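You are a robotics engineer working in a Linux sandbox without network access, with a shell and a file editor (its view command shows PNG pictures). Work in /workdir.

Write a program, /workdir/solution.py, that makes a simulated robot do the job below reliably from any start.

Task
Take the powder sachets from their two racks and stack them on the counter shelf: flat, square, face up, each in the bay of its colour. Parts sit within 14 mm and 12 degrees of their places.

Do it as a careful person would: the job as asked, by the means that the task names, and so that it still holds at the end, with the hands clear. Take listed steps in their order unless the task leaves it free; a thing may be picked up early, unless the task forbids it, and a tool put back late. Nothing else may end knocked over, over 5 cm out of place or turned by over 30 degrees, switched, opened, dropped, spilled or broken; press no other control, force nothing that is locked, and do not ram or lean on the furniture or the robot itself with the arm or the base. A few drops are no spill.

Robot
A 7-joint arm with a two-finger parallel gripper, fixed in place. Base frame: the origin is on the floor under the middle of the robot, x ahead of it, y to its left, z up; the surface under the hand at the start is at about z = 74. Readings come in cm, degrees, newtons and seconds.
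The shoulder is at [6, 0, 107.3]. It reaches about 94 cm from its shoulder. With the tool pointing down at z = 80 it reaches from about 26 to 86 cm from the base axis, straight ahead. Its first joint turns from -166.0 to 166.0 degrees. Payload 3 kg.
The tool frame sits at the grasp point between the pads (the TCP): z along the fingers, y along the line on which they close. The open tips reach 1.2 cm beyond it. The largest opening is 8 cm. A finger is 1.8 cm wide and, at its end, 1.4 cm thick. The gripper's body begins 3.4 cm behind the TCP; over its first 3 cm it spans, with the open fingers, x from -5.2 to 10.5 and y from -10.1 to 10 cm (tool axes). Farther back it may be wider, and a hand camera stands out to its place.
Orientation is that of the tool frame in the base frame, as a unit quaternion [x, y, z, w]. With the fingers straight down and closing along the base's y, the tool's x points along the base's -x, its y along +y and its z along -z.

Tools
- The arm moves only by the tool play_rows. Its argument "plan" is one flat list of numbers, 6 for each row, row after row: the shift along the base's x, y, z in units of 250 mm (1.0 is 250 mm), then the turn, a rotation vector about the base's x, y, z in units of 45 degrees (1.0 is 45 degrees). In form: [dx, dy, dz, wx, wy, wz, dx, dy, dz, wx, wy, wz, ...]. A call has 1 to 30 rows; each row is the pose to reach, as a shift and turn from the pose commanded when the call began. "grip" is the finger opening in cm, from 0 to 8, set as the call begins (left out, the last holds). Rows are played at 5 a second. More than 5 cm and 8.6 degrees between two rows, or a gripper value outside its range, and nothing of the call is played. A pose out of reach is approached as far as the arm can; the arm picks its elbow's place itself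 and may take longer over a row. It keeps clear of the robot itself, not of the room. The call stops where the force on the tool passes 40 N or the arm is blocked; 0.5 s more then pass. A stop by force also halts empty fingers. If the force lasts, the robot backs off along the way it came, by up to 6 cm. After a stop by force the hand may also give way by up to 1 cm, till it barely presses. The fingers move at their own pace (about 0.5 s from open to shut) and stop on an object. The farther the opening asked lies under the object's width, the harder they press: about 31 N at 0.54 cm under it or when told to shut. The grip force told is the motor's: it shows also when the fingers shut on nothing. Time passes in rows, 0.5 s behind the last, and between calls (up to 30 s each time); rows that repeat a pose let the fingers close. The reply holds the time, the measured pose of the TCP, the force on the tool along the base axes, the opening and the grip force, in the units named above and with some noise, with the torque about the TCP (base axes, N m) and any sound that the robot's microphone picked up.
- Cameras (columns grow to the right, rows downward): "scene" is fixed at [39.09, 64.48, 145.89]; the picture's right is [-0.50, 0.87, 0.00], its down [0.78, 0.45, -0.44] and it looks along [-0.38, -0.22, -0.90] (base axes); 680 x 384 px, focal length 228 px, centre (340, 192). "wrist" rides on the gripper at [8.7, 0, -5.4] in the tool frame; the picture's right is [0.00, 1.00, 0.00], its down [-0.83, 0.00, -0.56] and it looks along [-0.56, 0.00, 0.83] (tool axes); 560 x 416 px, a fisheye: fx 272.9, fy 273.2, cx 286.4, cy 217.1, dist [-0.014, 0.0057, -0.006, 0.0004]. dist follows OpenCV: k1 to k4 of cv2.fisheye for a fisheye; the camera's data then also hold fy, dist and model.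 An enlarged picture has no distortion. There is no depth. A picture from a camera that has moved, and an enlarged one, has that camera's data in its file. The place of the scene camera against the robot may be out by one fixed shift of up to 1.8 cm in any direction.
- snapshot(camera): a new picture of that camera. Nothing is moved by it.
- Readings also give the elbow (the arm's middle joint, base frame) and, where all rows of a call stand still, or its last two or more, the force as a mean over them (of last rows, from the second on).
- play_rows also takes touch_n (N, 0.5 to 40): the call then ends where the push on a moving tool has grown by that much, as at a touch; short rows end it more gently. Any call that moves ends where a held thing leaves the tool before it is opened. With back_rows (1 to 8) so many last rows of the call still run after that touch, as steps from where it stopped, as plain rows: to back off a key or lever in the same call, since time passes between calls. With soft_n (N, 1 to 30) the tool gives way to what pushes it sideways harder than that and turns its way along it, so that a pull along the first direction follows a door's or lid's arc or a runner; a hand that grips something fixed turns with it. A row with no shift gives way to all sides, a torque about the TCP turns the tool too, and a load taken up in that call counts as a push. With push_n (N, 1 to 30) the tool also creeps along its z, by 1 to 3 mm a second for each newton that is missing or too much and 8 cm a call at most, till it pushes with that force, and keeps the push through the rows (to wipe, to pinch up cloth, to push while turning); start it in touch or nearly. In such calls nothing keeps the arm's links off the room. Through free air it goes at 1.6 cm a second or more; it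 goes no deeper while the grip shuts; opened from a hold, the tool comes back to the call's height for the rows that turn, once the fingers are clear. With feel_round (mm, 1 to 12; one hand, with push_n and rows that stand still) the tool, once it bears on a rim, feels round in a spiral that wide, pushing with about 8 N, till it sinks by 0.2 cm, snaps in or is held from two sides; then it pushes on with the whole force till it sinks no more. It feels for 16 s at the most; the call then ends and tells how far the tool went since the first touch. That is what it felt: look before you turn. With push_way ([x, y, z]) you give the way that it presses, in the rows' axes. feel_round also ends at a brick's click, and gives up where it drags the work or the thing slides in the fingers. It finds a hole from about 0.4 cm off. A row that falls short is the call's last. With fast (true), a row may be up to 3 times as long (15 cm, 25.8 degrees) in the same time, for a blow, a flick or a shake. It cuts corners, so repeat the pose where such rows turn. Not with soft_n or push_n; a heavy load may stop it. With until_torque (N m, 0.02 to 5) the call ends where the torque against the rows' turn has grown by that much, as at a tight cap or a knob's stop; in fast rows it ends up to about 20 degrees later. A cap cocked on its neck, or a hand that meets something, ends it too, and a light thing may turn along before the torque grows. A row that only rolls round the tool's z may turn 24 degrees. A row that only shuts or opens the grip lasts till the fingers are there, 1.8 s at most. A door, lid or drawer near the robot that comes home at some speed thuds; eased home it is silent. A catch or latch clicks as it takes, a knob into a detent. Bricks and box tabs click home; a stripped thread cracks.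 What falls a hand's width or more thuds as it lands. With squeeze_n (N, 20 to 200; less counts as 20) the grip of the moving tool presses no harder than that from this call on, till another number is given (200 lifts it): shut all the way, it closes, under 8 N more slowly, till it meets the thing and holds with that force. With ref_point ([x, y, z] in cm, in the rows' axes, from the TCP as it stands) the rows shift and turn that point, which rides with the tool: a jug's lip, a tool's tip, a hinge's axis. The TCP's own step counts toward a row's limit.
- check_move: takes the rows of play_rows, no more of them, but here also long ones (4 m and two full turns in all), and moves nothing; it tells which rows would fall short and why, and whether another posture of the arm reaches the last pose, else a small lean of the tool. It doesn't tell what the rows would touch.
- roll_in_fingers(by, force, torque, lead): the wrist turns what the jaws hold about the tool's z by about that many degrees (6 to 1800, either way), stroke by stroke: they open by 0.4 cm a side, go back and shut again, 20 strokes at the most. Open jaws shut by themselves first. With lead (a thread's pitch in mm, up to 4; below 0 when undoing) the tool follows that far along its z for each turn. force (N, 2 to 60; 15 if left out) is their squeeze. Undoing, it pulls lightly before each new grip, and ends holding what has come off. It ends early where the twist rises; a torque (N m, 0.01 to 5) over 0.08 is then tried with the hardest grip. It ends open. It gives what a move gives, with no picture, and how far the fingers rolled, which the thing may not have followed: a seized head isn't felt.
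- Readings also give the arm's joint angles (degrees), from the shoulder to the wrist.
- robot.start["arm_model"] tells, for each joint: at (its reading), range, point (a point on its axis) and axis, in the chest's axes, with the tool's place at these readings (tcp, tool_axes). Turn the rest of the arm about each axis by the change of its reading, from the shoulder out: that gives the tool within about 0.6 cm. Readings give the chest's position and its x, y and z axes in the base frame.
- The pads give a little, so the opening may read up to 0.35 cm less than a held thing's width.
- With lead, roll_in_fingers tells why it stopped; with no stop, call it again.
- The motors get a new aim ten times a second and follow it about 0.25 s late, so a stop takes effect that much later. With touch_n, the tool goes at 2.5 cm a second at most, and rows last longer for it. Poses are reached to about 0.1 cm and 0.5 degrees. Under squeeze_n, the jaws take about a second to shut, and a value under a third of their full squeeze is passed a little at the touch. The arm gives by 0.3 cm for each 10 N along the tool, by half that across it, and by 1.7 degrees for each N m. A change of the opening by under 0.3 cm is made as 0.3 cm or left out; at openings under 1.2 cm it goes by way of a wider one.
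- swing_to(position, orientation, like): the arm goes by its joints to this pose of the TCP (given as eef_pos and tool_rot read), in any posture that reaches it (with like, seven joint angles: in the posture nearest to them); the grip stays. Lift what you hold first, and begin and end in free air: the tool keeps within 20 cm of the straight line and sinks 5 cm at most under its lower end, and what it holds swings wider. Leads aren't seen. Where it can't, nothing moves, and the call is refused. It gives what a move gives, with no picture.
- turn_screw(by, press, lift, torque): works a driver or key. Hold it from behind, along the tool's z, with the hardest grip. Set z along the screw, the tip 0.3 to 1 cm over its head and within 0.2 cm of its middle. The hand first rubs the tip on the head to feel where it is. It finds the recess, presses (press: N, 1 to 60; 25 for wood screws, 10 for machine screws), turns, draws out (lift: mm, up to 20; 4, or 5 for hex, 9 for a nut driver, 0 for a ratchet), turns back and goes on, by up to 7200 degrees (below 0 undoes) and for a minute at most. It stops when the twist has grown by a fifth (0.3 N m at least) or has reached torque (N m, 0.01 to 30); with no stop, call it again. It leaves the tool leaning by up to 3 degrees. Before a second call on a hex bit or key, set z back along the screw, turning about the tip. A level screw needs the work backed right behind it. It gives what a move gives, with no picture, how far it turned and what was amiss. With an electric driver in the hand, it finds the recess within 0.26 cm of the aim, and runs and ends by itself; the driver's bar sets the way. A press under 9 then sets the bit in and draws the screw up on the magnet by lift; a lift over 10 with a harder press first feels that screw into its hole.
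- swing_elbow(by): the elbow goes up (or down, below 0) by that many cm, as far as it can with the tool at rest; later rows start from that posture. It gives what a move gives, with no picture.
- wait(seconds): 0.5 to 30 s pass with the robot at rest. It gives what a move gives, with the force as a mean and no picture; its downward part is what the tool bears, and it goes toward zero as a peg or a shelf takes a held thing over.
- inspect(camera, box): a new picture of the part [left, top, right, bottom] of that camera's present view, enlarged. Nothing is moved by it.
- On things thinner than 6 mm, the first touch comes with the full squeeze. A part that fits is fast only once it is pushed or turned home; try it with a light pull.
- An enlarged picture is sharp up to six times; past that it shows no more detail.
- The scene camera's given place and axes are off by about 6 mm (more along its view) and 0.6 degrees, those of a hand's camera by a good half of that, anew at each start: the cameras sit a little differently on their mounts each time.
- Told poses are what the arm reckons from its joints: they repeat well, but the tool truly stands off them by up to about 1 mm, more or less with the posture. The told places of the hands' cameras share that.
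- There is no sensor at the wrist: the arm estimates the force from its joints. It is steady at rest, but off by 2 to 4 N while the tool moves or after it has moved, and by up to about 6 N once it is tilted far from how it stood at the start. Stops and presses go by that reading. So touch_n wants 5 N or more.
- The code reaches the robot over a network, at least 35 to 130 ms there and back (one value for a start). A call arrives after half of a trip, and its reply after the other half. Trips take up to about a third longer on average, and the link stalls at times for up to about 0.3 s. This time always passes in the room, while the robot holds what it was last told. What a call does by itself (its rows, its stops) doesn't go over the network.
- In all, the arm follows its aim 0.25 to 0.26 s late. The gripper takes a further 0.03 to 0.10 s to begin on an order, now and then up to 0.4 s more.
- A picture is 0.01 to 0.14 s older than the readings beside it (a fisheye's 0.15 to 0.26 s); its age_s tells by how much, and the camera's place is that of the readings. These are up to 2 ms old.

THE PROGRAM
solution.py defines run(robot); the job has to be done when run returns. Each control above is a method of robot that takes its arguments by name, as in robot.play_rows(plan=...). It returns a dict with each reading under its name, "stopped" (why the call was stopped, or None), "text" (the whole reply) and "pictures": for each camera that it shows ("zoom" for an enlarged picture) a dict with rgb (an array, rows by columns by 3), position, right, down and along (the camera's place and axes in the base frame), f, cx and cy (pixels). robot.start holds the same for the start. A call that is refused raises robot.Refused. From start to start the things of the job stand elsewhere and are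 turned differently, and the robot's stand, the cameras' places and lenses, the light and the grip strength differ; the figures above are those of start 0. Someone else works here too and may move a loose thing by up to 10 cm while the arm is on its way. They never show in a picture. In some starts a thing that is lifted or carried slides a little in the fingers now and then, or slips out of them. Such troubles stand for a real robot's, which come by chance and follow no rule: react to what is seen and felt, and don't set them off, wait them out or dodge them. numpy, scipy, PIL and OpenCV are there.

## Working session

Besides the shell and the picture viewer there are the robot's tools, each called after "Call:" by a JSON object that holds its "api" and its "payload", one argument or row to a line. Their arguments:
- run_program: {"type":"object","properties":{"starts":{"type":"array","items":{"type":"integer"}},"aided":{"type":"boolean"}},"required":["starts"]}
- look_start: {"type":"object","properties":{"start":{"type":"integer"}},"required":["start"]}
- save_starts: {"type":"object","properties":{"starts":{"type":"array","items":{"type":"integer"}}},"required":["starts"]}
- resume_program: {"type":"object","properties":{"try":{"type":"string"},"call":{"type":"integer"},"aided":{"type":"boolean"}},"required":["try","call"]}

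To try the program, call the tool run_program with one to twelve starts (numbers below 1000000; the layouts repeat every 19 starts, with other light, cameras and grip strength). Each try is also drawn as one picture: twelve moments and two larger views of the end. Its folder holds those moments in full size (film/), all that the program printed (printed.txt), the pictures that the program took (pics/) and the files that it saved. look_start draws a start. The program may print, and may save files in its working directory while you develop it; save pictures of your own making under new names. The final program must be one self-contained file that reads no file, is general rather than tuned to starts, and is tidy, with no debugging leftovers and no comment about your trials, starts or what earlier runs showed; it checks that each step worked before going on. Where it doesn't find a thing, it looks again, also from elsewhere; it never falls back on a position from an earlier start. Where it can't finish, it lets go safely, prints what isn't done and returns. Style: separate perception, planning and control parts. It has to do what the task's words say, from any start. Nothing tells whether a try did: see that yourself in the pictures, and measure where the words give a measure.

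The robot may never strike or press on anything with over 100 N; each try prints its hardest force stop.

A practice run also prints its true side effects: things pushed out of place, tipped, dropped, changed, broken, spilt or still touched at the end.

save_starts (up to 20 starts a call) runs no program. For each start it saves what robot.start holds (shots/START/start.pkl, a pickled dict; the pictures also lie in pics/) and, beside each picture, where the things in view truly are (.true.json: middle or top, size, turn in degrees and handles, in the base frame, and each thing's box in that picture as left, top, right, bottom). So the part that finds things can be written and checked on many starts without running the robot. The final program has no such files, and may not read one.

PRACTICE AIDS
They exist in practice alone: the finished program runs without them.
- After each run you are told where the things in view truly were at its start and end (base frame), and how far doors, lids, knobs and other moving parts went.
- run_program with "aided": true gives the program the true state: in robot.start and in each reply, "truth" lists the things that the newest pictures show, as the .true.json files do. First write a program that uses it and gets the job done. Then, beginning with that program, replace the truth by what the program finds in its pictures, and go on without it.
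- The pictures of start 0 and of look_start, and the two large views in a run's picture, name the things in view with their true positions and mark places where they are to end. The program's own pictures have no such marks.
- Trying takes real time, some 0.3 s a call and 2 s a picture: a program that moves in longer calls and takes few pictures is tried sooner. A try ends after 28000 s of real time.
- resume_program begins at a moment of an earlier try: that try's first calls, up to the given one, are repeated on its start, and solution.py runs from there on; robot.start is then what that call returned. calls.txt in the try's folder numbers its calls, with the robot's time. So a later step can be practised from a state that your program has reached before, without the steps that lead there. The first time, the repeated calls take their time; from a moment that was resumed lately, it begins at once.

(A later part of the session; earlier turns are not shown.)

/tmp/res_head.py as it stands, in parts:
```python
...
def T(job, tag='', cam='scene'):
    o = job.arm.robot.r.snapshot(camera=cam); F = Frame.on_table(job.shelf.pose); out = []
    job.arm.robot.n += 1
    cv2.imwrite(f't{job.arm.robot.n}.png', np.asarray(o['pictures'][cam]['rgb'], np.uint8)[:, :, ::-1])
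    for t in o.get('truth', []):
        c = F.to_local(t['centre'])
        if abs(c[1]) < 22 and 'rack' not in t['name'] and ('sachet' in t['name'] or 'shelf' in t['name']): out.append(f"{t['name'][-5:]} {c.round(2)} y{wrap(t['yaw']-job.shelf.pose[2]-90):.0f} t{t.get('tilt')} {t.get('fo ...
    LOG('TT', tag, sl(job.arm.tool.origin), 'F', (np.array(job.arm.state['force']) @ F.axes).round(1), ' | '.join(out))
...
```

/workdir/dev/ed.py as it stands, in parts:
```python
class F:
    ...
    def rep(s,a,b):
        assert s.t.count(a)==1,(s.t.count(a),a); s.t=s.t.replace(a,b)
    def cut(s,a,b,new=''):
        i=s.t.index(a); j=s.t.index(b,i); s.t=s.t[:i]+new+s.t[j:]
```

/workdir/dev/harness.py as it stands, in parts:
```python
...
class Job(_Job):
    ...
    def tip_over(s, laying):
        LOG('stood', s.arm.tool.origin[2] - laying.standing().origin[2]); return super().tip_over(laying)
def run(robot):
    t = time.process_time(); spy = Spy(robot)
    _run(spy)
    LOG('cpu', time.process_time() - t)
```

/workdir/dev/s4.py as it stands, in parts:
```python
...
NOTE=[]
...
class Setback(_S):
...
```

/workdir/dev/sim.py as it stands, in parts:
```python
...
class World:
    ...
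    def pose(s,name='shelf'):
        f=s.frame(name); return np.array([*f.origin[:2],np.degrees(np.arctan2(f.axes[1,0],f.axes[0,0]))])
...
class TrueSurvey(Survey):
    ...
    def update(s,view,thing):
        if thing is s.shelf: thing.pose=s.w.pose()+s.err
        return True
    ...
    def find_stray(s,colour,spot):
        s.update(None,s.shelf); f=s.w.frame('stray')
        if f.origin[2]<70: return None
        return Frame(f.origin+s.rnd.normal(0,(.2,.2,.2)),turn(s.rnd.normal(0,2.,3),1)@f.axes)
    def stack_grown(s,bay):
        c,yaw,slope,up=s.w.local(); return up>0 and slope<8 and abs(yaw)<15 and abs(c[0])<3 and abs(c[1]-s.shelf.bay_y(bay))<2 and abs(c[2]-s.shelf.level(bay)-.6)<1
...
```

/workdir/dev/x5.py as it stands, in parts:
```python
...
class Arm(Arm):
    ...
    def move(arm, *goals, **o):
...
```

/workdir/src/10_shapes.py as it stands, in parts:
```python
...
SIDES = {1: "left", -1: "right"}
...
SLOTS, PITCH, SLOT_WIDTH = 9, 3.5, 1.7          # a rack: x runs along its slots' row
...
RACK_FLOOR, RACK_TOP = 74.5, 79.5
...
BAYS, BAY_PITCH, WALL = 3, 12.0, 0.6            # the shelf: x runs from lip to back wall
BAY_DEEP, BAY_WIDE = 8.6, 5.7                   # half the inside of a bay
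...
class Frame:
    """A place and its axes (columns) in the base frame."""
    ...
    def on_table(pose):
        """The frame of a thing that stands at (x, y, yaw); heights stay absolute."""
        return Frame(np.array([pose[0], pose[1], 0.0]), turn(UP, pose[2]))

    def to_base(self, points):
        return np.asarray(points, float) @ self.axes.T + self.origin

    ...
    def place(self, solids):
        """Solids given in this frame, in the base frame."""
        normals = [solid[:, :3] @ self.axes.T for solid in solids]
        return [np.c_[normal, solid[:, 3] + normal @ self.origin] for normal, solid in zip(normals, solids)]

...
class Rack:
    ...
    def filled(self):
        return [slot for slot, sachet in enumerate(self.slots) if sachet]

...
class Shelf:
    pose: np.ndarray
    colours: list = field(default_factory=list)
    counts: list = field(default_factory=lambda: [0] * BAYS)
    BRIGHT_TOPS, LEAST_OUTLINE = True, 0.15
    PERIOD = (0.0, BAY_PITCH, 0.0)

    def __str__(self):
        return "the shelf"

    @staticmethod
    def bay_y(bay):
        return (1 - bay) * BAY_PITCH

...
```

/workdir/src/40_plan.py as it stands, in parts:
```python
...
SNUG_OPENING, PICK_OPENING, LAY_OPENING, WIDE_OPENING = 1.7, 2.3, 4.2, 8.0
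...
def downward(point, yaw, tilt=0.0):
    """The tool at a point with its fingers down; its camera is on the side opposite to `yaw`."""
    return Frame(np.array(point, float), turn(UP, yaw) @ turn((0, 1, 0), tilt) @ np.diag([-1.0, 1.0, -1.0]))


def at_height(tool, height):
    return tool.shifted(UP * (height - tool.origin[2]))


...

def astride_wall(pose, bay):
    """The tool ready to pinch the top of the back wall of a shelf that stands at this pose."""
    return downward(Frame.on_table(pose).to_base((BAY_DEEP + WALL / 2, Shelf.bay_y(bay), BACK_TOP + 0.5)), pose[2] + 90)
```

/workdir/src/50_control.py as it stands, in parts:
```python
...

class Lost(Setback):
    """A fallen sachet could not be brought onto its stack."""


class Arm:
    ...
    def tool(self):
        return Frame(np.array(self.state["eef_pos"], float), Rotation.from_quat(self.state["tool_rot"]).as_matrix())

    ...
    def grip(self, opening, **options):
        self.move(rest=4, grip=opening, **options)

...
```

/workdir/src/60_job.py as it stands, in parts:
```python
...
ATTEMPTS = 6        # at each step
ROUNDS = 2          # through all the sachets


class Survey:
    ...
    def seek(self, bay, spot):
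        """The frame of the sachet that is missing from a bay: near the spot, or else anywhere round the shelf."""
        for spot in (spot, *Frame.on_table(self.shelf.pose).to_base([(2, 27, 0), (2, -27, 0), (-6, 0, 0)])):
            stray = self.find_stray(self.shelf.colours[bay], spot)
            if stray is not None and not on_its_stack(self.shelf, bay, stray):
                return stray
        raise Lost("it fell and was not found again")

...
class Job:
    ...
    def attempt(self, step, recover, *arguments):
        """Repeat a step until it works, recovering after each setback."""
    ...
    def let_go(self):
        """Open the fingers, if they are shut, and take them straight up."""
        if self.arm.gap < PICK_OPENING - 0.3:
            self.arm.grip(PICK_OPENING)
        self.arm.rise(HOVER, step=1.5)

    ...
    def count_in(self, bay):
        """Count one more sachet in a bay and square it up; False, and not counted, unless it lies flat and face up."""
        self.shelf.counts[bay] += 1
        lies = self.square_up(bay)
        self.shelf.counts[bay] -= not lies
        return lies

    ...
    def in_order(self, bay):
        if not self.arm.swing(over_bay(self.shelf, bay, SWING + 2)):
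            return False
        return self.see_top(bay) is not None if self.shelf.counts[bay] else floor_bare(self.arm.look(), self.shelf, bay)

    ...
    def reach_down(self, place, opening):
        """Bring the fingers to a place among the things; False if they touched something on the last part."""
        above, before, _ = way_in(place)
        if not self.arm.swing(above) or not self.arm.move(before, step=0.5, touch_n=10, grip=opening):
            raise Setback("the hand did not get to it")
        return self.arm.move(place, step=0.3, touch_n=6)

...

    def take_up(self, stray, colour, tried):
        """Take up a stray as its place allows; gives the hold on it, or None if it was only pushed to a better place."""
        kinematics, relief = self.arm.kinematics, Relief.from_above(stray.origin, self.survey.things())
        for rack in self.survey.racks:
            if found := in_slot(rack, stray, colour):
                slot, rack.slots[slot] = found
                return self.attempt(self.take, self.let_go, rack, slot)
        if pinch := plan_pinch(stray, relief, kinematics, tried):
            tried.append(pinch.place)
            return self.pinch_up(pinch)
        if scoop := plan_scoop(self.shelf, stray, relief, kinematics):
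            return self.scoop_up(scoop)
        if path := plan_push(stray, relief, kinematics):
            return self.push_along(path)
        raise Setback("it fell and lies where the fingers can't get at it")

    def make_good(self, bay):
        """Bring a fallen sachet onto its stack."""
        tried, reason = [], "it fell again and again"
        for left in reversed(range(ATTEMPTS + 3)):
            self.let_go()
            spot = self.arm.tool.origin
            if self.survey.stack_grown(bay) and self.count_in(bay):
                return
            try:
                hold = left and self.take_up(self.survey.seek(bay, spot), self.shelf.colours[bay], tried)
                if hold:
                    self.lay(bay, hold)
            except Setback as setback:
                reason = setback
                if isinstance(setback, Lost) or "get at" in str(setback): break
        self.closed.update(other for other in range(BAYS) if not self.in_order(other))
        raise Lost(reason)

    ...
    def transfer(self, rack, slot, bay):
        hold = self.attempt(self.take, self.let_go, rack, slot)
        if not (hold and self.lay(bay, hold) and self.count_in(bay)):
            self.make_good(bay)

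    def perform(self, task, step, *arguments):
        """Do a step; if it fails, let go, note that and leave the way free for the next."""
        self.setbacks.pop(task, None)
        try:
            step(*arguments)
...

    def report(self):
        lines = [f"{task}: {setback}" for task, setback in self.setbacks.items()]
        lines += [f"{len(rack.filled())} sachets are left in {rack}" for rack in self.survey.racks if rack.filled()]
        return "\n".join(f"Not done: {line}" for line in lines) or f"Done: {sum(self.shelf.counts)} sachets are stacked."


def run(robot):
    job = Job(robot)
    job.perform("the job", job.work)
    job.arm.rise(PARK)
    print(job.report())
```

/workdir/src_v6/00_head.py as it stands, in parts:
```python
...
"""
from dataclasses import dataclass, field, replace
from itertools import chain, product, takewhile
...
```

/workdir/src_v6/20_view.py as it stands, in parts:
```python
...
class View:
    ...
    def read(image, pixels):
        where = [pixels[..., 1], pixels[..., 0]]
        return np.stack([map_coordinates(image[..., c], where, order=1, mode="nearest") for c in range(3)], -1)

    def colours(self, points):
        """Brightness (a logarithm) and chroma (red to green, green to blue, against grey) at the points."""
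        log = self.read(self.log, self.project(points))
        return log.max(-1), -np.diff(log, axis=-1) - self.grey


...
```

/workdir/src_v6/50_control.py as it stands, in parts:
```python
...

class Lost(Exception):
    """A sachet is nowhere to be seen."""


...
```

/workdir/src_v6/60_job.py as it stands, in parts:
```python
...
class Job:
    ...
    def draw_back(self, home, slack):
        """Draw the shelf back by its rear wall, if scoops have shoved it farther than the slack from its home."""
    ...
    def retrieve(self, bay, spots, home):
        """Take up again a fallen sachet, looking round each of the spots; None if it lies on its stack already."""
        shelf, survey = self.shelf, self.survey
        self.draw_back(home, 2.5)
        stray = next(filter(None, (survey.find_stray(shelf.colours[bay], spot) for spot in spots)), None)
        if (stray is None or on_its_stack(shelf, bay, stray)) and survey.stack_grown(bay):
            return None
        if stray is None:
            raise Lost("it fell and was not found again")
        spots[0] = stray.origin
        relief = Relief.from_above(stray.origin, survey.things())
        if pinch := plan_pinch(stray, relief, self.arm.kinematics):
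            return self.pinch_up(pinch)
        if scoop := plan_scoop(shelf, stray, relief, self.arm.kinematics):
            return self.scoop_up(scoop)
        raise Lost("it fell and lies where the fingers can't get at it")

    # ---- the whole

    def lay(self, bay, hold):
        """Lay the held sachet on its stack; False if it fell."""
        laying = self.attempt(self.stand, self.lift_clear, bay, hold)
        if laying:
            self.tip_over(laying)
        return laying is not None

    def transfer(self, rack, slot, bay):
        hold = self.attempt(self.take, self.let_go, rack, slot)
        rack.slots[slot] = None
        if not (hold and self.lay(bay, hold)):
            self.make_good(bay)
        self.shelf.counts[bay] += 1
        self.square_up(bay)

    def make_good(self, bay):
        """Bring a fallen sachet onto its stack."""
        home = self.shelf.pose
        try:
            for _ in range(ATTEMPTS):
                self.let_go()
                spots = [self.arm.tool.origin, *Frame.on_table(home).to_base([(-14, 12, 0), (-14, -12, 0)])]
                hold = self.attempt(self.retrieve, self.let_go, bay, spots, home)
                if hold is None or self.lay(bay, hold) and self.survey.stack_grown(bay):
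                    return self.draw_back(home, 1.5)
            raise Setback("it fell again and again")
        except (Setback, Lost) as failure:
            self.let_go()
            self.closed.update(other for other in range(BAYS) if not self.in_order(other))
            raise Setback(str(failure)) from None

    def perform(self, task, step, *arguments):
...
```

```bash
cd /workdir; cat src/20_view.py; cat dev/harness.py dev/x5.py dev/build.sh dev/res.sh dev/mkres.py dev/last.sh dev/ed.py
```

```text
# =============================================================================
# Perception
# =============================================================================

SURE = 0.55     # the support from which a fitted pose is believed


def first_hit(eye, points, solids):
    """The share of the way from the eye to each of the points that is free of the convex solids."""
    rays = points - eye
    free = np.ones(rays.shape[:-1])
    for solid in solids:
        room = solid[:, 3] - 0.04 - solid[:, :3] @ eye
        rate = rays @ solid[:, :3].T
        rate[np.abs(rate) < 1e-9] = 1e-9
        cut = room / rate
        enter = np.where(rate < 0, cut, 0).max(-1).clip(0)
        free = np.where(enter < np.where(rate > 0, cut, 1).min(-1), np.minimum(free, enter), free)
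    return free


class View:
    """A picture of the hand camera.  `mount` is the camera's error: turn (rad) and shift."""

    def __init__(self, picture, tool, hand, mount):
        self.rgb = np.asarray(picture["rgb"], np.float32)
        self.log = np.log(cv2.GaussianBlur(self.rgb, (0, 0), 0.8) + 12.0)
        self.focal = np.array([picture["f"], picture.get("fy", picture["f"])])
        self.centre = np.array([picture["cx"], picture["cy"]])
        self.dist = picture["dist"]
        self.told = Frame(np.array(picture["position"], float),
                          np.array([picture["right"], picture["down"], picture["along"]], float).T)
        self.tool, self.hand = tool, hand
        chroma = -np.diff(self.log, axis=-1)
        plain = chroma[(np.abs(chroma - (0.06, 0.15)) < 0.25).all(-1) & (self.rgb.min(-1) > 40)]
        self.grey = np.percentile(plain, 25, axis=0) if len(plain) > 1000 else np.array([0.05, 0.1])
        self.remount(mount)

    def remount(self, mount):
        self.camera = Frame(self.told.to_base(mount[3:]), self.told.axes @ Rotation.from_rotvec(mount[:3]).as_matrix())

    def project(self, points):
        local = self.camera.to_local(points)
        radius = np.hypot(local[..., 0], local[..., 1]) + 1e-9
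        angle = np.arctan2(radius, local[..., 2])
        bent = angle * np.polyval([*self.dist[::-1], 1.0], np.minimum(angle, 1.3) ** 2)
        return self.centre + self.focal * local[..., :2] * (bent / radius)[..., None]

    def sees(self, points, things=()):
        """Which points are inside the picture and not behind the hand or one of the things."""
        pixels = self.project(points)
        seen = (pixels > 3).all(-1) & (pixels < np.array(self.rgb.shape[1::-1]) - 4).all(-1)
        seen &= np.linalg.norm((pixels - self.centre) / self.focal, axis=-1) < 1.0
        seen[seen] = first_hit(self.camera.origin, points[seen], self.tool.place(self.hand) + solids_of(things)) == 1
        return seen

    @staticmethod
    def read(image, pixels):
        where = [pixels[..., 1], pixels[..., 0]]
        return np.stack([map_coordinates(image[..., c], where, order=1, mode="nearest") for c in range(3)], -1)

    def colours(self, points):
        """Brightness (a logarithm) and chroma (red to green, green to blue, against grey) at the points."""
        log = self.read(self.log, self.project(points))
        return log.max(-1), -np.diff(log, axis=-1) - self.grey


class EdgeMatch:
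    """The edge strength across each visible edge point of a thing, at its assumed pose."""
    STEP = 0.5

    def __init__(self, view, thing, others, reach):
        frame = Frame.on_table(thing.pose)
        local, tangents = thing.edges()
        seen = view.sees(frame.to_base(local), [thing, *others])
        self.view, self.local = view, local[seen]
        points = frame.to_base(self.local)
        self.pixels = view.project(points)
        along = view.project(frame.to_base(self.local + 0.05 * tangents[seen])) - self.pixels
        along /= np.linalg.norm(along, axis=1, keepdims=True) + 1e-9
        self.normals = along[:, ::-1] * (1, -1)
        self.slopes = np.stack([(self.offsets(thing.pose + step) / 0.02) for step in 0.02 * np.eye(3)], -1)
        span = np.abs(self.slopes) @ reach
        self.half = int((min(span.max(initial=0), 60) + 6) / self.STEP)
        across = self.STEP * np.arange(-self.half, self.half + 1)
        line = self.pixels[:, None] + across[:, None] * self.normals[:, None]
        colour = np.mean([view.read(view.log, line + k * along[:, None]) for k in (-2, 0, 2)], 0)
        gradient = np.gradient(colour, self.STEP, axis=1)
        self.strength = np.linalg.norm(gradient, axis=-1)
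        if thing.BRIGHT_TOPS:
            self.strength *= gradient.sum(-1) > -0.3 * self.strength

    def offsets(self, pose):
        """How far the edges move in the picture, across themselves, if the thing is at `pose`."""
        moved = self.view.project(Frame.on_table(pose).to_base(self.local))
        return ((moved - self.pixels) * self.normals).sum(-1)

    def best_shift(self, reach):
        """The change of pose, within reach, that lays the most edges onto edges of the picture."""
        capped = self.strength / (self.strength + 0.06)
        sharp = capped - uniform_filter1d(capped, 17, axis=1)
        shifts = grid(*[np.arange(-r, r + 1e-6, s) for r, s in zip(reach, (0.15, 0.15, 0.6))]).reshape(-1, 3)
        score = np.zeros(len(shifts))
        for profile, slope in zip(sharp, self.slopes):
            index = np.rint(shifts @ slope / self.STEP).astype(int) + self.half
            score += profile[np.clip(index, 0, 2 * self.half)]
        return shifts[score.argmax()]

    def lock(self, window):
        """Take for each point the strongest edge within `window` pixels."""
        width = int(window / self.STEP)
        part = self.strength[:, self.half - width:self.half + width + 1]
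        best = part.argmax(1)
        inner = np.clip(best, 1, 2 * width - 1)
        left, peak, right = (part[np.arange(len(part)), inner + k] for k in (-1, 0, 1))
        fine = 0.5 * (right - left) / np.maximum(2 * peak - left - right, 1e-6)
        self.found = (inner - width + np.clip(fine, -1, 1)) * self.STEP
        self.weight = (best == inner) * (peak > 0.02) * peak / (peak + 0.05)
        return self

    def misfit(self, pose):
        return self.weight * (self.offsets(pose) - self.found)

    def support(self, pose):
        """The share of the edge points that have an edge of the picture right under them."""
        hits = (self.weight > 0) & (np.abs(self.offsets(pose) - self.found) < 1.0)
        return hits.sum() / max(len(hits), 80)


def fit_edges(view, thing, others):
    """Move the thing's pose onto its edges in the picture; gives the support for the new pose."""
    reach = (1.5, 1.5, 4.2)
    thing.pose = thing.pose + EdgeMatch(view, thing, others, reach).best_shift(reach)
    for window in (3.0, 2.5):
        match, prior = EdgeMatch(view, thing, others, np.zeros(3)).lock(window), thing.pose
        thing.pose = least_squares(lambda pose: np.append(match.misfit(pose), pose - prior), prior,
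                                   loss="cauchy", f_scale=0.4, diff_step=1e-6).x
    return match.support(thing.pose)


def calibrate(views, shelf):
    """Find the hand camera's mounting error, and the shelf's pose, from views all round it."""
    spread = np.array([0.006] * 3 + [0.3] * 3)
    guess = np.append(np.zeros(6), shelf.pose)

    def misfit(values):
        for view in views:
            view.remount(values[:6])
        return np.concatenate([match.misfit(values[6:]) for match in matches] + [values[:6] / spread])

    for reach, window in ((1.5, 5.5), (0.9, 5.5), (0.6, 4.0), (0, 4.0), (0, 2.5), (0, 2.5)):
        matches = []
        for view in views:
            shelf.pose = guess[6:]
            if reach:
                within = reach * np.array([1.0, 1.0, 2.0])
                shelf.pose = shelf.pose + EdgeMatch(view, shelf, (), within).best_shift(within)
            matches.append(EdgeMatch(view, shelf, (), np.zeros(3)).lock(window))
        guess = least_squares(misfit, guess, loss="soft_l1", f_scale=0.4, x_scale=np.append(spread, (1, 1, 3))).x
        misfit(guess)
    shelf.pose = guess[6:]
    return guess[:6], min(match.support(shelf.pose) for match in matches)


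def silhouette(view, thing):
    """The thing's outline, cast from the camera onto the level of the racks' tops."""
    rays = Frame.on_table(thing.pose).to_base(thing.outline()) - view.camera.origin
    cast = view.camera.origin + rays * (RACK_TOP - view.camera.origin[2]) / rays[:, 2:]
    return cv2.convexHull(cast[:, :2].astype(np.float32))[:, 0]


def outline_matches(view, thing, others, radius, yaws):
    """Poses near the thing's at which its outline encloses tint and is ringed by grey, best first."""
    cell, span = 0.5, 30.0
    steps = np.arange(-radius - span, radius + span + cell / 2, cell)
    points = grid(thing.pose[0] + steps, thing.pose[1] + steps, [RACK_TOP])[:, :, 0]
    tint = np.linalg.norm(view.colours(points)[1], axis=-1)
    least, most = thing.tints()
    evidence = np.clip(np.minimum(2 * (tint / least - 1), 4 * (1 - tint / most)), -1, 1) * view.sees(points)
    evidence = np.ascontiguousarray(evidence.T, np.float32)
    for other in others:
        cv2.fillConvexPoly(evidence, np.int32(np.rint((silhouette(view, other) - points[0, 0, :2]) / cell)), 0.0)
    found = []
    for yaw in yaws:
        inside = np.zeros((int(2 * span / cell) + 1,) * 2, np.float32)
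        outline = silhouette(view, replace(thing, pose=np.append(thing.pose[:2], yaw)))
        cv2.fillConvexPoly(inside, np.int32(np.rint((outline - thing.pose[:2] + span) / cell)), 1.0)
        ring = cv2.dilate(inside, np.ones((7, 7))) - inside
        score = cv2.matchTemplate(evidence, inside / inside.sum() - 0.5 * ring / ring.sum(), cv2.TM_CCORR)
        for _ in range(3):
            _, best, _, where = cv2.minMaxLoc(score)
            found.append((best, np.append(thing.pose[:2] + np.array(where) * cell - radius, yaw)))
            cv2.circle(score, where, int(12 / cell), -9.0, -1)
    return sorted(found, key=lambda match: -match[0])


def best_fit(view, thing, others, poses):
    """Fit the thing's edges from each of the poses; gives the support and pose of the fit whose outline matches too."""
    found = [(0.0, 0.0, thing.pose)]
    for pose in poses:
        guess = replace(thing, pose=pose)
        support = fit_edges(view, guess, others)
        outline = outline_matches(view, guess, others, 0.0, guess.pose[2:])[0][0]
        if outline > thing.LEAST_OUTLINE:
            found.append((support + outline, support, guess.pose))
    return max(found, key=lambda match: match[0])[1:]


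def search(view, thing, others, radius, swing):
    """Look for the thing within `radius` and `swing` of its pose; gives the support and the pose found."""
    seeds, poses = [], []
    for score, pose in outline_matches(view, thing, others, radius, thing.pose[2] + np.arange(-swing, swing + 1, 5.0)):
        if score > 0.3 and all(np.hypot(*(pose - old)[:2]) > 8 or abs(pose[2] - old[2]) > 20 for old in seeds):
            seeds.append(pose)
    for pose in seeds[:4]:
        for near in (6.0, 2.0):
            yaws = pose[2] + near * np.arange(-2, 2.1, 0.4)
            pose = outline_matches(view, replace(thing, pose=pose), others, near, yaws)[0][1]
        poses += [pose + k * turn(UP, pose[2]) @ thing.PERIOD for k in (-1, 0, 1)]
    return best_fit(view, thing, others, poses)


def track(view, thing, others):
    """The pose of a thing that was seen before, or None if the view doesn't show it plainly."""
    outlined = outline_matches(view, thing, others, 11.0, thing.pose[2:])[0][1]
    support, pose = best_fit(view, thing, others, [thing.pose, outlined])
    if support < SURE or apart(pose, thing.pose):
        support, pose = search(view, thing, others, 13.0, 35.0)
    return pose if support > SURE else None




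# ---- development harness ----
import pickle, time, traceback
np.set_printoptions(precision=2, suppress=True, linewidth=200)
def LOG(*a):
    with open('out.txt', 'a') as f: print(*[round(float(x), 3) if isinstance(x, (float, np.floating)) else x for x in a], file=f)
class Spy:
    KNOWN = ('time','eef_pos','tool_rot','force','torque','finger_gap','grip_force','joint angles','elbow','chest position','chest axes',"joints allow a turn about the tool's z of", 'mean force')
    def __init__(s, r):
        s.r = r; s.start = r.start; s.Refused = r.Refused; s.n = 0; s.last = r.start; s.pics = []; s.seen = []; s.job = None
        s.truth(r.start)
    def truth(s, o):
        for t in o.get('truth', []):
            c = np.array(t['centre']); key = np.r_[c, t.get('tilt', 0) / 10]
            if s.n and s.last['grip_force'] > 8 and 'sachet' in t['name'] and c[2] > 88:
                LOG('      H', s.job.arm.tool.to_local(c), t.get('tilt'), round(t['foot_top_z'][1] - t['foot_top_z'][0], 1))
            elif all(np.abs(key - k).max() > 0.35 for k in s.seen):
                s.seen.append(key)
                if s.n > 12 and (abs(c[2] - 79.3) > .15 or 'sachet' not in t['name']): LOG('      T', t['name'][-12:], t['centre'], t['yaw'], t.get('tilt'), t.get('foot_top_z'))
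    def __getattr__(s, name):
        def call(**kw):
            try: o = getattr(s.r, name)(**kw)
            except s.r.Refused as e:
                LOG('   !! REFUSED', name, e); raise
            s.n += 1
            if 'eef_pos' in o:
                s.last = o
                ex = [l[:110] for l in o['text'].split('\n') if l.split(':')[0] not in s.KNOWN and l != o['stopped']]
                if len(kw.get('plan', [])) != 6 or ex or o['stopped']:
                    LOG(f'   #{s.n}', name[:5], o['time'], o['eef_pos'], 'F', o['force'], 'g', o['finger_gap'], o['grip_force'], 'q', [round(x) for x in o['joint angles']], (o['stopped'] or '')[:70], *ex)
            else:
                p = {k: dict(v, rgb=cv2.imencode('.png', np.asarray(v['rgb'], np.uint8))[1]) for k, v in o['pictures'].items()}
                j = s.job
                rec = dict(n=s.n, pictures=p, truth=o.get('truth'), state={k: s.last[k] for k in ('eef_pos', 'tool_rot', 'finger_gap', 'time')}, mount=j.arm.mount,
                           shelf=j.shelf and dict(vars(j.shelf)), racks=[dict(pose=r.pose, slots=[x and (x.colour, x.facing) for x in r.slots]) for r in j.survey.racks])
                with open('log.pkl', 'ab') as f: pickle.dump(rec, f)
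                LOG(f'   #{s.n} pic')
                s.truth(o)
            return o
        return call
def spy_on(name, say, owner=None):
    f = getattr(owner, name) if owner else globals()[name]
    def g(*a, **k):
        r = f(*a, **k); w = say(r, *a)
        if w: LOG(name, *w)
        return r
    setattr(owner, name, g) if owner else globals().__setitem__(name, g)
spy_on('best_fit', lambda r, v, t, *a: (t, r[0], r[1], r[1] - t.pose))
spy_on('calibrate', lambda r, v, t: (t.pose, *r, len(v)))
spy_on('match_band', lambda r, v, s, b, l: (b, s.counts[b], l, *r))
spy_on('judge_slots', lambda r, R: (''.join('-' if not x else '?' if x is UNREAD else x.colour[0].upper() if x.facing < 0 else x.colour[0] for x in r), len(R)))
#spy_on('posture', lambda r, k, g: ('!! NONE', g.origin) if r is None else (), Kinematics)
def sl(p): return Frame.on_table(JOB[0].shelf.pose).to_local(p).round(1)
JOB = []
spy_on('fit_stray', lambda r, m, _: (len(m), r[0], r[1].origin, *in_shelf(JOB[0].shelf, r[1]), 'up' if r[1].axes[2, 2] > 0 else 'down'))
spy_on('plan_pinch', lambda r, *a: (r.hold, r.opening, r.cost, 'z', r.place.axes[:, 2] @ Frame.on_table(JOB[0].shelf.pose).axes, sl(r.place.origin)) if r else ('none',))
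spy_on('plan_scoop', lambda r, *a: (r.hold, r.side, r.lean, sl(r.pushing[0].origin), sl(r.raising[0].origin)) if r else ('none',))
spy_on('plan_push', lambda r, *a: (sl(r[0].origin), sl(r[-1].origin)) if r else ('none',))
spy_on('in_slot', lambda r, *a: r)
spy_on('stack_grown', lambda r, *a: (r,))
def _init(s, m):
    Exception.__init__(s, m); LOG('!! SETBACK', m)
Setback.__init__ = _init
_Job, _run = Job, run
class Job(_Job):
    def __init__(s, robot):
        super().__init__(robot); robot.job = s; JOB.append(s)
    def transfer(s, rack, slot, bay):
        LOG('== transfer', rack, slot, bay, s.shelf.counts, 'drawn', rack.drawn); return super().transfer(rack, slot, bay)
    def tip_over(s, laying):
        LOG('stood', s.arm.tool.origin[2] - laying.standing().origin[2]); return super().tip_over(laying)
def run(robot):
    t = time.process_time(); spy = Spy(robot)
    _run(spy)
    LOG('cpu', time.process_time() - t)
# drops on the way, then the rescue
import random
class Arm(Arm):
    left = 1e9; armed = False; dropped = False
    def move(arm, *goals, **o):
        if not (o.get('fast') and arm.armed): return super().move(*goals, **o)
        arm.armed = False; path = [arm.tool]
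        for goal in goals:
            last = path[-1]; n = int(max(np.linalg.norm(goal.origin - last.origin) / 5, np.linalg.norm(last.turn_to(goal)) / 20)) + 1
            path += [last.toward(goal, (k + 1) / n) for k in range(n)]
        if arm.left >= len(path) - 1:
            arm.left -= len(path) - 1; return super().move(*goals, **o)
        k = int(arm.left); arm.left = arm.rnd.uniform(0, GAP); arm.dropped = True; o.update(step=5.5, spin=21)
        super().move(*path[1:k + 1], **o)
        at = sl(arm.tool.origin); yaw = np.degrees(np.arctan2(arm.tool.axes[1, 0], arm.tool.axes[0, 0])) - JOB[0].shelf.pose[2]
        super().move(*path[k + 1:], grip=1.7, **o); arm.grip(2.3)
        LOG('DROP', JOB[0].now, JOB[0].shelf.counts, f'{k}/{len(path) - 1}', at, 'yaw', round(wrap(2 * yaw) / 2), 'call', arm.robot.n)
        return False
GAP = 50
class Job(Job):
    drops = 0; bad = set()
    def transfer(s, rack, slot, bay):
        if s.drops >= 7 or bay in s.bad: return
        s.now = s.shelf.colours[bay]; s.arm.armed = min(s.shelf.counts) > 0; s.arm.dropped = False
        try: super().transfer(rack, slot, bay)
        except Setback as e:
            s.bad.add(bay); LOG('RESULT FAIL', e); s.drops += 1; raise
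        if s.arm.dropped: s.drops += 1; LOG('RESULT ok')
    def work(s):
        s.arm.rnd = random.Random(SEED + s.arm.state['eef_pos'][0] + s.arm.state['eef_pos'][1]); s.arm.left = s.arm.rnd.uniform(0, GAP)
        s.survey.find_shelf()
        for side in (1, -1): s.survey.find_rack(side)
        for bay in (0, 2, 1): s.fill(bay, most=1)
        for bay in range(3): s.fill(bay)
        s.survey.racks = []
SEED = 0
#!/bin/sh
cd /workdir; cat src/*.py > solution.py; [ "$1" = final ] || cat dev/harness.py $1 >> solution.py; python3 -c "import solution"
#!/bin/sh
# rescue digest
for d in /workdir/runs/$1_start${2:-*}; do echo "== $d"; awk '/^DROP/{on=1} /^RESULT/{print; on=0} on' $d/out.txt | grep -E '^(DROP|RESULT|fit_stray|plan_|stack_grown|!!)|   !!|stopped' | grep -v 'plan_.* none' | sed -E 's/^fit_stray [0-9] ([-0-9.]+) \[[^]]*\]/  fit \1/; s/np.float64//g; s/(\.[0-9])[0-9]+/\1/g; s/Hold\(face=/(/; s/ +/ /g; s/ #([0-9]+) .* q \[.*\] (stopped.*)/ #\1 \2/' | cut -c1-${3:-130}; done
# usage: mkres.py RUN_startS CALL body.py  -> builds solution.py that restores the survey state as of that call
exec(open('/workdir/dev/lib.py').read())
import subprocess
run,call,body=sys.argv[1],int(sys.argv[2]),sys.argv[3]
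D=load(f'/workdir/runs/{run}/log.pkl'); r=D[max(n for n in D if n<=call)]
s=int(run.split('start')[1]); import os
st=pickle.load(open(f'/workdir/shots/{s if os.path.exists(f"/workdir/shots/{s}") else s%19}/start.pkl','rb'))
nxt=D[min([n for n in D if n>call] or [max(D)])]
L=lambda x:np.asarray(x).tolist()
txt=f'''
MODEL = {dict(arm_model=st['arm_model'], **{'chest position':st['chest position']})!r}
def restore(robot):
    robot.start = dict(robot.start, **MODEL); robot.n = {call}
    job = Job(robot); job.arm.mount = np.array({L(r['mount'])})
    job.survey.shelf = Shelf(np.array({L(r['shelf']['pose'])}), {r['shelf']['colours']}, {nxt['shelf']['counts']})
    job.survey.racks = [Rack(np.array(p), 1 - 2 * i, [y and Sachet(*y) for y in sl_]) for i, (p, sl_) in enumerate({[(L(x['pose']),x['slots']) for x in nxt['racks']]})]
    return job
def T(job, tag='', cam='scene'):
    o = job.arm.robot.r.snapshot(camera=cam); F = Frame.on_table(job.shelf.pose); out = []
    job.arm.robot.n += 1
    cv2.imwrite(f't{{job.arm.robot.n}}.png', np.asarray(o['pictures'][cam]['rgb'], np.uint8)[:, :, ::-1])
    for t in o.get('truth', []):
        c = F.to_local(t['centre'])
        if abs(c[1]) < 22 and 'rack' not in t['name'] and ('sachet' in t['name'] or 'shelf' in t['name']): out.append(f"{{t['name'][-5:]}} {{c.round(2)}} y{{wrap(t['yaw']-job.shelf.pose[2]-90):.0f}} t{{t.get('tilt')}} {{t.get('foot_top_z')}}")
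    LOG('TT', tag, sl(job.arm.tool.origin), 'F', (np.array(job.arm.state['force']) @ F.axes).round(1), ' | '.join(out))
def run(robot):
    experiment(restore(Spy(robot)))
'''
open('/tmp/res_head.py','w').write(txt+open(body).read())
subprocess.run(['/workdir/dev/build.sh','/tmp/res_head.py'])
#!/bin/sh
cd /workdir; d=$(ls -d runs/*_start* | tail -1); grep -E '^TT|stopped|!!|best_fit the shelf|fit_stray|plan_' $d/out.txt | sed -E "s, stopped in row.*, STOP,; s,achet ,,g" | cut -c1-${1:-190}; cat $d/printed.txt
class F:
    def __init__(s,n):
        import glob; s.p=glob.glob(f'/workdir/src/{n}*')[0] if n[0].isdigit() else n; s.t=open(s.p).read()
    def __enter__(s): return s
    def __exit__(s,e,*a):
        if not e: open(s.p,'w').write(s.t)
    def rep(s,a,b):
        assert s.t.count(a)==1,(s.t.count(a),a); s.t=s.t.replace(a,b)
    def cut(s,a,b,new=''):
        i=s.t.index(a); j=s.t.index(b,i); s.t=s.t[:i]+new+s.t[j:]
```

```bash
cd /workdir; grep -n -A22 "def draw_back" src_v6/60_job.py; grep -n "draw_back" src_v6/*.py; grep -l "met something on its way down" runs/*/out.txt | head; grep -h "best_fit the shelf" runs/021*/out.txt | awk '{print}' | head -0; cat dev/s4.py; grep -n "class TrueSurvey" -A60 dev/sim.py | head -110
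```

```text
318:    def draw_back(self, home, slack):
319-        """Draw the shelf back by its rear wall, if scoops have shoved it farther than the slack from its home."""
320-        arm, shelf = self.arm, self.shelf
321-        for _ in range(4):
322-            if not any(self.survey.update(view, shelf) for view in arm.views_from(shelf_views(shelf))):
323-                return
324-            off = [np.linalg.norm(astride_wall(home, bay).origin - astride_wall(shelf.pose, bay).origin) for bay in range(BAYS)]
325-            if max(off) < slack:
326-                return
327-            bay = 1 if min(off) > 0.6 * max(off) else int(np.argmax(off))
328-            if self.reach_down(astride_wall(shelf.pose, bay), PICK_OPENING):
329-                arm.grip(0)
330-                arm.move(astride_wall(home, bay), step=0.3, touch_n=20)
331-            self.let_go()
332-
333-    def retrieve(self, bay, spots, home):
334-        """Take up again a fallen sachet, looking round each of the spots; None if it lies on its stack already."""
335-        shelf, survey = self.shelf, self.survey
336-        self.draw_back(home, 2.5)
337-        stray = next(filter(None, (survey.find_stray(shelf.colours[bay], spot) for spot in spots)), None)
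338-        if (stray is None or on_its_stack(shelf, bay, stray)) and survey.stack_grown(bay):
339-            return None
340-        if stray is None:
src_v6/60_job.py:318:    def draw_back(self, home, slack):
src_v6/60_job.py:336:        self.draw_back(home, 2.5)
src_v6/60_job.py:376:                    return self.draw_back(home, 1.5)
runs/013_start9/out.txt
# drops on a route, then the program's rescue, in my own model
__name__='x'; exec(open('/workdir/dev/s2.py').read()); __name__='__main__'
NOTE=[]
for nm in ('plan_pinch','plan_scoop','plan_push'):
    if nm in globals():
        def wrap_(f,nm=nm):
            def g(*a):
                g.depth=getattr(wrap_,'d',0); wrap_.d=g.depth+1
                try: r=f(*a)
                finally: wrap_.d-=1
                if r and not wrap_.d: NOTE.append(dict(pinch='P',scoop='scoop',push='push')[nm[5:]]+(f'{np.degrees(np.arcsin(abs(r.place.axes[:,2]@a[0].axes[:,2]))):.0f}{"LS"[r.hold.span>10]}{r.hold.depth:.0f}' if hasattr(r,'cost') else ''))
                return r
            return g
        globals()[nm]=wrap_(globals()[nm])
_S=Setback
class Setback(_S):
    def __init__(s,m): super().__init__(m); NOTE.append('!'+next((v for k,v in (('come up','miss'),('way to it','met'),('too flat',''),('get at it','NOPLAN'),('found again','GONE'),('again and','AGAIN')) if k in m),m[-12:].replace(' ','_')))
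def setup(name,seed,**par):
    rnd=np.random.default_rng(seed); shelf,racks,r,k,bay,face=state(rnd); F=Frame.on_table(shelf.pose)
    s=F.to_local(Frame.on_table(r.pose).to_base((r.slot_x(k),0,0))); ry=r.pose[2]-shelf.pose[2]
    y0=ry+(0 if face>0 else 180); P=rows(ROUTES[name](s[0],s[1],y0,shelf.bay_y(bay),shelf,bay,r.side))
    w=World(shelf,racks,downward((35,15,110),30),lying(shelf,40,0,0),loose=2,mu=rnd.uniform(.25,.33),seed=seed,**par)
    b=w.m.body('stray'); a=w.m.jnt_qposadr[b.jntadr[0]]; v=w.m.jnt_dofadr[b.jntadr[0]]
    t=rnd.random()*(len(P)-1); i=int(t); p=P[i]+(P[i+1]-P[i])*(t-i); vel=(P[i+1]-P[i])*5
    R=F.axes@turn(UP,p[3])@np.array([[0,0,1],[1,0,0],[0,1,0]])@turn(rnd.normal(0,1.,3),1)
    w.d.qpos[a:a+7]=(*F.to_base((p[0],p[1],p[2]+4.8))/100,*quat(R)); w.d.qvel[v:v+6]=(*(F.axes@vel[:3]/100),*(R.T@UP*np.radians(vel[3])+rnd.normal(0,.4,3)))
    w.tick(w.cmd,100); return w,shelf,racks,bay,(len(P)-1)*.2
def rescue(a):
    name,seed,only=a; w,shelf,racks,bay,T=setup(name,seed); k=kind(w,shelf,racks); first=w.say(); NOTE.clear(); t=time.time()
    if only and k not in only: return None
    job=make_job(w,shelf,racks,seed); c0=list(shelf.counts)
    lay=job.lay; job.lay=lambda b,h:(lambda r:(NOTE.append('laid' if r else 'fell'),r)[1])(lay(b,h))
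    try: job.make_good(bay); ok=True
    except _S as e: ok=False
    return dict(seed=seed,kind=k,ok=ok,T=T,txt=f'{seed} {k} k{c0} b{bay} {first} -> {w.say()} F{w.peak:.0f} '+' '.join(NOTE),peak=w.peak,cpu=time.time()-t,n=len(NOTE))
if __name__=='__main__':
    name=sys.argv[1]; seeds=eval(sys.argv[2]); only=sys.argv[3].split(',') if len(sys.argv)>3 else None
    with Pool(2) as p: R=[r for r in p.imap_unordered(rescue,[(name,s,only) for s in seeds]) if r]
    R.sort(key=lambda r:(r['kind'],r['seed'])); open('/tmp/s4.txt','w').write('\n'.join(('ok   ' if r['ok'] else 'FAIL ')+r['txt'] for r in R)+'\n')
    print(name,'lost time %.3f'%np.mean([r['T']*(not r['ok']) for r in R]),'of %.2f'%np.mean([r['T'] for r in R]),'peak',round(max(r['peak'] for r in R)),'cpu %.1f'%np.mean([r['cpu'] for r in R]),'|',*[f"{k} {sum(r['ok'] for r in R if r['kind']==k)}/{n}" for k,n in sorted(Counter(r['kind'] for r in R).items())])
117:class TrueSurvey(Survey):
118-    """the survey, told from the model with some noise"""
119-    def __init__(s,arm,w,shelf,racks,rnd): s.arm,s.w,s.shelf,s.racks,s.rnd=arm,w,shelf,racks,rnd; s.err=rnd.normal(0,(.06,.06,.1))
120-    def update(s,view,thing):
121-        if thing is s.shelf: thing.pose=s.w.pose()+s.err
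122-        return True
123-    def confirm(s,thing):
124-        b=thing.pose; s.update(None,thing)
125-        if apart(b,thing.pose): raise Setback('moved')
126-    def approach(s,thing,place): s.arm.swing(place); s.confirm(thing)
127-    def find_stray(s,colour,spot):
128-        s.update(None,s.shelf); f=s.w.frame('stray')
129-        if f.origin[2]<70: return None
130-        return Frame(f.origin+s.rnd.normal(0,(.2,.2,.2)),turn(s.rnd.normal(0,2.,3),1)@f.axes)
131-    def stack_grown(s,bay):
132-        c,yaw,slope,up=s.w.local(); return up>0 and slope<8 and abs(yaw)<15 and abs(c[0])<3 and abs(c[1]-s.shelf.bay_y(bay))<2 and abs(c[2]-s.shelf.level(bay)-.6)<1
133-def make_job(w,shelf,racks,seed=0,cls=None):
134-    job=(cls or Job)(w); job.arm.look=lambda:None; job.survey=TrueSurvey(job.arm,w,shelf,racks,np.random.default_rng(seed)); job.in_order=lambda b:True
135-    return job
```

```bash
cd /workdir; cp -r src src_v7; cat > /tmp/e.py <<'EOF'
exec(open('dev/ed.py').read())
with F('00') as f:
    f.rep("from dataclasses","from contextlib import suppress\nfrom dataclasses")
with F('50') as f:
    f.rep("class Lost(Setback):","class Lost(Exception):")
with F('10') as f:
    f.rep("""    counts: list = field(default_factory=lambda: [0] * BAYS)
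""","""    counts: list = field(default_factory=lambda: [0] * BAYS)
    shoved: np.ndarray = field(default_factory=lambda: np.zeros(3))     # how far the robot has changed its pose
""")
with F('40') as f:
    f.cut("def astride_wall","    return downward(Frame.on_table(pose).to_base((BAY_DEEP + WALL",'''def astride_wall(pose, bay):
    """The tool ready to pinch the top of the back wall of a shelf that stands at this pose."""
''')
    f.t=f.t.rstrip('\n')+'''


def plan_draw_back(shelf):
    """Where to pinch a shelf that has been shoved, and where to draw it to; None while the shove is small."""
    ways = [(astride_wall(shelf.pose, bay), astride_wall(shelf.pose - shelf.shoved, bay)) for bay in range(BAYS)]
    off = [np.linalg.norm(there.origin - here.origin) for here, there in ways]
    return ways[BAYS // 2 if min(off) > 0.6 * max(off) else np.argmax(off)] if max(off) > 2.5 else None


'''
with F('60') as f:
    f.rep("ROUNDS = 2          # through all the sachets\n","RESCUES = 12        # looks for a fallen sachet\nROUNDS = 2          # through all the sachets\n")
    f.cut("    def take_up(self","        kinematics, relief",'''    def draw_back(self, here, there):
        if self.reach_down(here, PICK_OPENING):
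            self.arm.grip(0)
            self.arm.move(there, step=0.3, touch_n=20)

    def take_up(self, stray, colour, tried):
        """Take up a stray as its place allows; gives the hold on it, or None if it was only pushed to a better place."""
''')
    f.cut('        raise Setback("it fell and lies where','    def transfer','''        raise Lost("it fell and lies where the fingers can't get at it")

    def make_good(self, bay):
        """Bring a fallen sachet onto its stack; after each step toward that, look at what it has done."""
        shelf, survey = self.shelf, self.survey
        home, tried = shelf.pose - shelf.shoved, []
        for left in reversed(range(RESCUES)):
            self.let_go()
            spot = self.arm.tool.origin
            grown = survey.stack_grown(bay)
            shelf.shoved = shelf.pose - home
            if grown and self.count_in(bay):
                return
            if not left:
                raise Lost("it fell and could not be taken up again")
            with suppress(Setback):
                if way := plan_draw_back(shelf):
                    self.draw_back(*way)
                elif hold := self.take_up(survey.seek(bay, spot), shelf.colours[bay], tried):
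                    self.lay(bay, hold)

    # ---- the whole

    def lay(self, bay, hold):
        """Lay the held sachet on its stack; False if it fell, or had to be set down where the hand was."""
        try:
            laying = self.attempt(self.stand, self.lift_clear, bay, hold)
        except Setback:
            self.arm.move(at_height(self.arm.tool, RACK_TOP), step=0.5, touch_n=8)
            return False
        if laying:
            self.tip_over(laying)
        return laying is not None

''')
    f.rep("""            self.make_good(bay)
""","""            try:
                self.make_good(bay)
            except Lost:
                self.closed.update(other for other in range(BAYS) if not self.in_order(other))
                raise
""")
    f.rep("""        except Setback as setback:
            self.setbacks[task] = setback""","""        except (Setback, Lost) as setback:
            self.setbacks[task] = setback""")
    f.cut("    def report(self)","def run(robot)",'''    def report(self):
        racks, stacked = self.survey.racks, sum(self.shelf.counts) if self.shelf else 0
        missing = stacked < len(SIDES) * SLOTS
        lines = [f"{task}: {setback}" for task, setback in self.setbacks.items() if missing or not isinstance(setback, Lost)]
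        lines += [f"{len(rack.filled())} sachets are left in {rack}" for rack in racks if rack.filled()]
        return "\\n".join(f"Not done: {line}" for line in lines) or f"Done: {stacked} sachets are stacked."


''')
with F('dev/harness.py') as f:
    f.rep("Setback.__init__ = _init","Setback.__init__ = Lost.__init__ = _init\nspy_on('plan_draw_back', lambda r, s: r and (s.shoved,))")
with F('dev/x5.py') as f:
    f.rep("except Setback as e:","except (Setback, Lost) as e:")
with F('dev/s4.py') as f:
    f.rep("except _S as e: ok=False","except (_S,Lost) as e: ok=False; NOTE.append('!'+str(e)[-14:].replace(' ','_'))")
with F('dev/sim.py') as f:
    f.rep("    def stack_grown(s,bay):\n","    def seek(s,bay,spot):\n        r=s.find_stray(0,0)\n        if r is None: raise Lost('gone')\n        return r\n    def stack_grown(s,bay):\n        s.update(None,s.shelf)\n")
    f.rep("job.in_order=lambda b:True","job.in_order=job.count_in=lambda b:True; job.take=lambda r,k:(_ for _ in ()).throw(Lost('in slot: fine'))")
EOF
python3 /tmp/e.py; dev/build.sh; head -30 dev/sim.py | cut -c1-160; cat dev/y11.py | cut -c1-200
```

```text
# my own rough model of the workplace, from measured sizes; for trying plans quickly
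exec(open('/workdir/dev/lib.py').read())
import mujoco, os
LAYOUTS=pickle.load(open('/workdir/dev/layouts.pkl','rb'))
START=pickle.load(open('/workdir/shots/0/start.pkl','rb')); KIN=Kinematics(START)
PAR=dict(top=.3,mu=.28,pad=.65,mass=.07,heavy=.35,imp=10,tc=.004,edge=-22.,seam=.23,wood=.05,dt=.002,zeta=1)
def quat(R): return np.roll(Rotation.from_matrix(R).as_quat(),1)
def S(v): return ' '.join(f'{x:.6f}' for x in np.ravel(v))
def gbox(x,y,z,extra=''):
    r=np.array([x,y,z],float)/100; return f'<geom type="box" pos="{S(r.mean(1))}" size="{S(np.abs(np.diff(r))/2)}" {extra}/>'
def body(name,F,inner,free=True,extra=''): return f'<body name="{name}" pos="{S(F.origin/100)}" quat="{S(quat(F.axes))}" {extra}>{"<freejoint/>" if free else ""
class Refused(Exception): pass
class World:
    Refused=Refused
    def __init__(s,shelf,racks,tool,stray,held=False,**par):
        P=s.P=dict(PAR,**par); s.shelf0=shelf; F=Frame.on_table(shelf.pose)
        v=[(a*7.75,b*4.8,c*P['seam']) for a in BOTH for b in BOTH for c in BOTH]+[(a*5.8,b*3.4,c*.72) for a in BOTH for b in BOTH for c in BOTH]
        s.verts=np.array(v)
        dv=[(x,y,z) for y in (-.3,.3) for x,z in ((-8.6,74.8),(-8.6,76.5),(1.7,84.3),(8.6,84.3),(8.6,74.8))]
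        sach=f'<geom type="mesh" mesh="s" mass="{P["mass"]}" friction="{P["mu"]}" rgba=".9 .5 .1 1"/>'
        w=f'friction="{P["wood"]}"'; m=lambda k:f'mass="{k}" {w}'
        sh=gbox((-9.2,9.2),(-18.3,18.3),(74,74.8),m(P["heavy"]*.5))+gbox((-9.2,-8.6),(-18.3,18.3),(74.8,76.5),m(P["heavy"]*.04))+gbox((8.6,9.2),(-18.3,18.3),(74
        sh+=''.join(f'<geom type="mesh" mesh="d" pos="0 {y/100} 0" {m(P['heavy']*.06)}/>' for y in (-18,-6,6,18))
        B=[body('table',F,gbox((P['edge'],60),(-150,55),(70,74),f'friction="{P["top"]}"'),False),body('shelf',F,sh)]
        for i,r in enumerate(racks):
            g=''.join(gbox(x,(-8.15,8.15),(74,79.5),w) for x in r.blocks())+gbox((-16.3,16.3),(-8.15,8.15),(74,74.5),w)
            g+=''.join(f'<geom type="mesh" mesh="s" pos="{r.slot_x(k)/100} 0 .793" xyaxes="0 1 0 0 0 1" friction="{P["mu"]}"/>' for k in r.filled())
            B.append(body(f'rack{i}',Frame.on_table(r.pose),g,False))
        rnd=np.random.default_rng(P.get('seed',0)); s.stack=[]
        for b in range(3):
class Job(Job):
    def lift_stray(s, hold):
        T(s, 'raised'); r = super().lift_stray(hold); T(s, 'lifted'); return r
    def tip_over(s, laying):
        T(s, 'stood'); super().tip_over(laying); T(s, 'tipped')
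def experiment(job):
    job.perform('d', job.make_good, BAY); LOG('TT result', job.setbacks)
    job.shelf.counts[BAY] += 1
    job.perform('e', job.square_up, BAY); T(job, f'{job.setbacks}')
```

```bash
cd /workdir; cat > dev/y11.py <<'EOF'
class Job(Job):
    def lift_stray(s, hold):
        T(s, 'raised'); r = super().lift_stray(hold); T(s, 'lifted'); return r
    def tip_over(s, laying):
        T(s, 'stood'); super().tip_over(laying); T(s, 'tipped')
def experiment(job):
    job.perform('d', job.make_good, job.shelf.colours.index(COLOUR)); T(job, f'{job.setbacks}')
EOF
for s in 13 3 11 9 14; do echo $s; grep -E "^DROP|RESULT" runs/046_start$s/out.txt | cut -c1-110 | grep -B1 FAIL; done; grep -E "== transfer" runs/022_start4/out.txt | head -5; grep -E "DROP" runs/022_start4/out.txt | head -3
```

```text
13
DROP orange [1, 1, 1] 7/13 [-0.5 33.2 95.9] yaw -13 call 116
RESULT FAIL it did not come up
DROP purple [1, 3, 1] 13/24 [  4.7 -30.1  96. ] yaw -76 call 301
RESULT FAIL it did not come up
RESULT FAIL the fingers met something on their way down
3
DROP orange [3, 1, 1] 1/15 [ 11.2 -33.9  96. ] yaw -72 call 140
RESULT FAIL it fell and was not found again
DROP purple [3, 1, 1] 6/12 [-0. 28. 96.] yaw 0 call 215
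RESULT FAIL it fell and lies where the fingers can't get at it
--
DROP green [3, 1, 4] 3/17 [ 2.4 31.9 95.9] yaw 66 call 399
RESULT FAIL it fell and lies where the fingers can't get at it
11
DROP orange [3, 1, 1] 5/14 [  1.9 -26.8  96. ] yaw -13 call 151
RESULT FAIL it did not come up
DROP purple [3, 3, 1] 13/24 [  2.1 -27.9  96.1] yaw -72 call 449
RESULT FAIL it fell and lies where the fingers can't get at it
--
DROP green [3, 3, 4] 14/15 [-0.1 -8.9 96. ] yaw 0 call 664
RESULT FAIL it fell and lies where the fingers can't get at it
9
DROP orange [2, 1, 1] 2/10 [-16.2  31.8  95.9] yaw -57 call 141
RESULT FAIL it fell and lies where the fingers can't get at it
--
DROP green [2, 6, 2] 6/21 [-11.8 -28.4  96. ] yaw -9 call 452
RESULT FAIL it fell and was not found again
14
DROP orange [1, 1, 1] 1/13 [ 2.9 34.3 96. ] yaw -85 call 105
RESULT FAIL it fell and was not found again
--
DROP purple [1, 3, 1] 22/25 [  0.  -15.1  96. ] yaw 0 call 505
RESULT FAIL it did not come up
== transfer the left rack 6 0 [0, 0, 0] drawn 0.0
== transfer the left rack 4 0 [1, 0, 0] drawn 0.0
DROP f 0.861 g 1.7 [-0.3 13.6 96.1] call 65
```

```bash
cd /workdir; (cat dev/y11.py; echo "COLOUR='orange'") > /tmp/b.py; python3 dev/mkres.py 046_start13 119 /tmp/b.py; sed -n '/^DROP orange/,+6p' runs/046_start13/out.txt | cut -c1-120 | head -8
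```

```text
DROP orange [1, 1, 1] 7/13 [-0.5 33.2 95.9] yaw -13 call 116
   #117 swing 188.1 [30.67, 56.21, 102.97] F [-0.1, 0.3, -1.9] g 2.32 0.1 q [68, 14, -2, 107, 0, 60, 111] 
   #119 pic
      T owder sachet [15.6, 72.6, 84.8] -54.0 0 [84.1, 85.6]
   #120 swing 191.8 [30.69, 50.55, 102.98] F [1.9, 0.2, -1.1] g 2.32 0.1 q [59, 5, 5, 119, 0, 56, 19] 
   #122 pic
   #123 swing 195.7 [36.39, 50.58, 102.96] F [1.6, -0.5, -1.0] g 2.32 0.1 q [56, 9, 3, 113, 0, 58, -76] 
```

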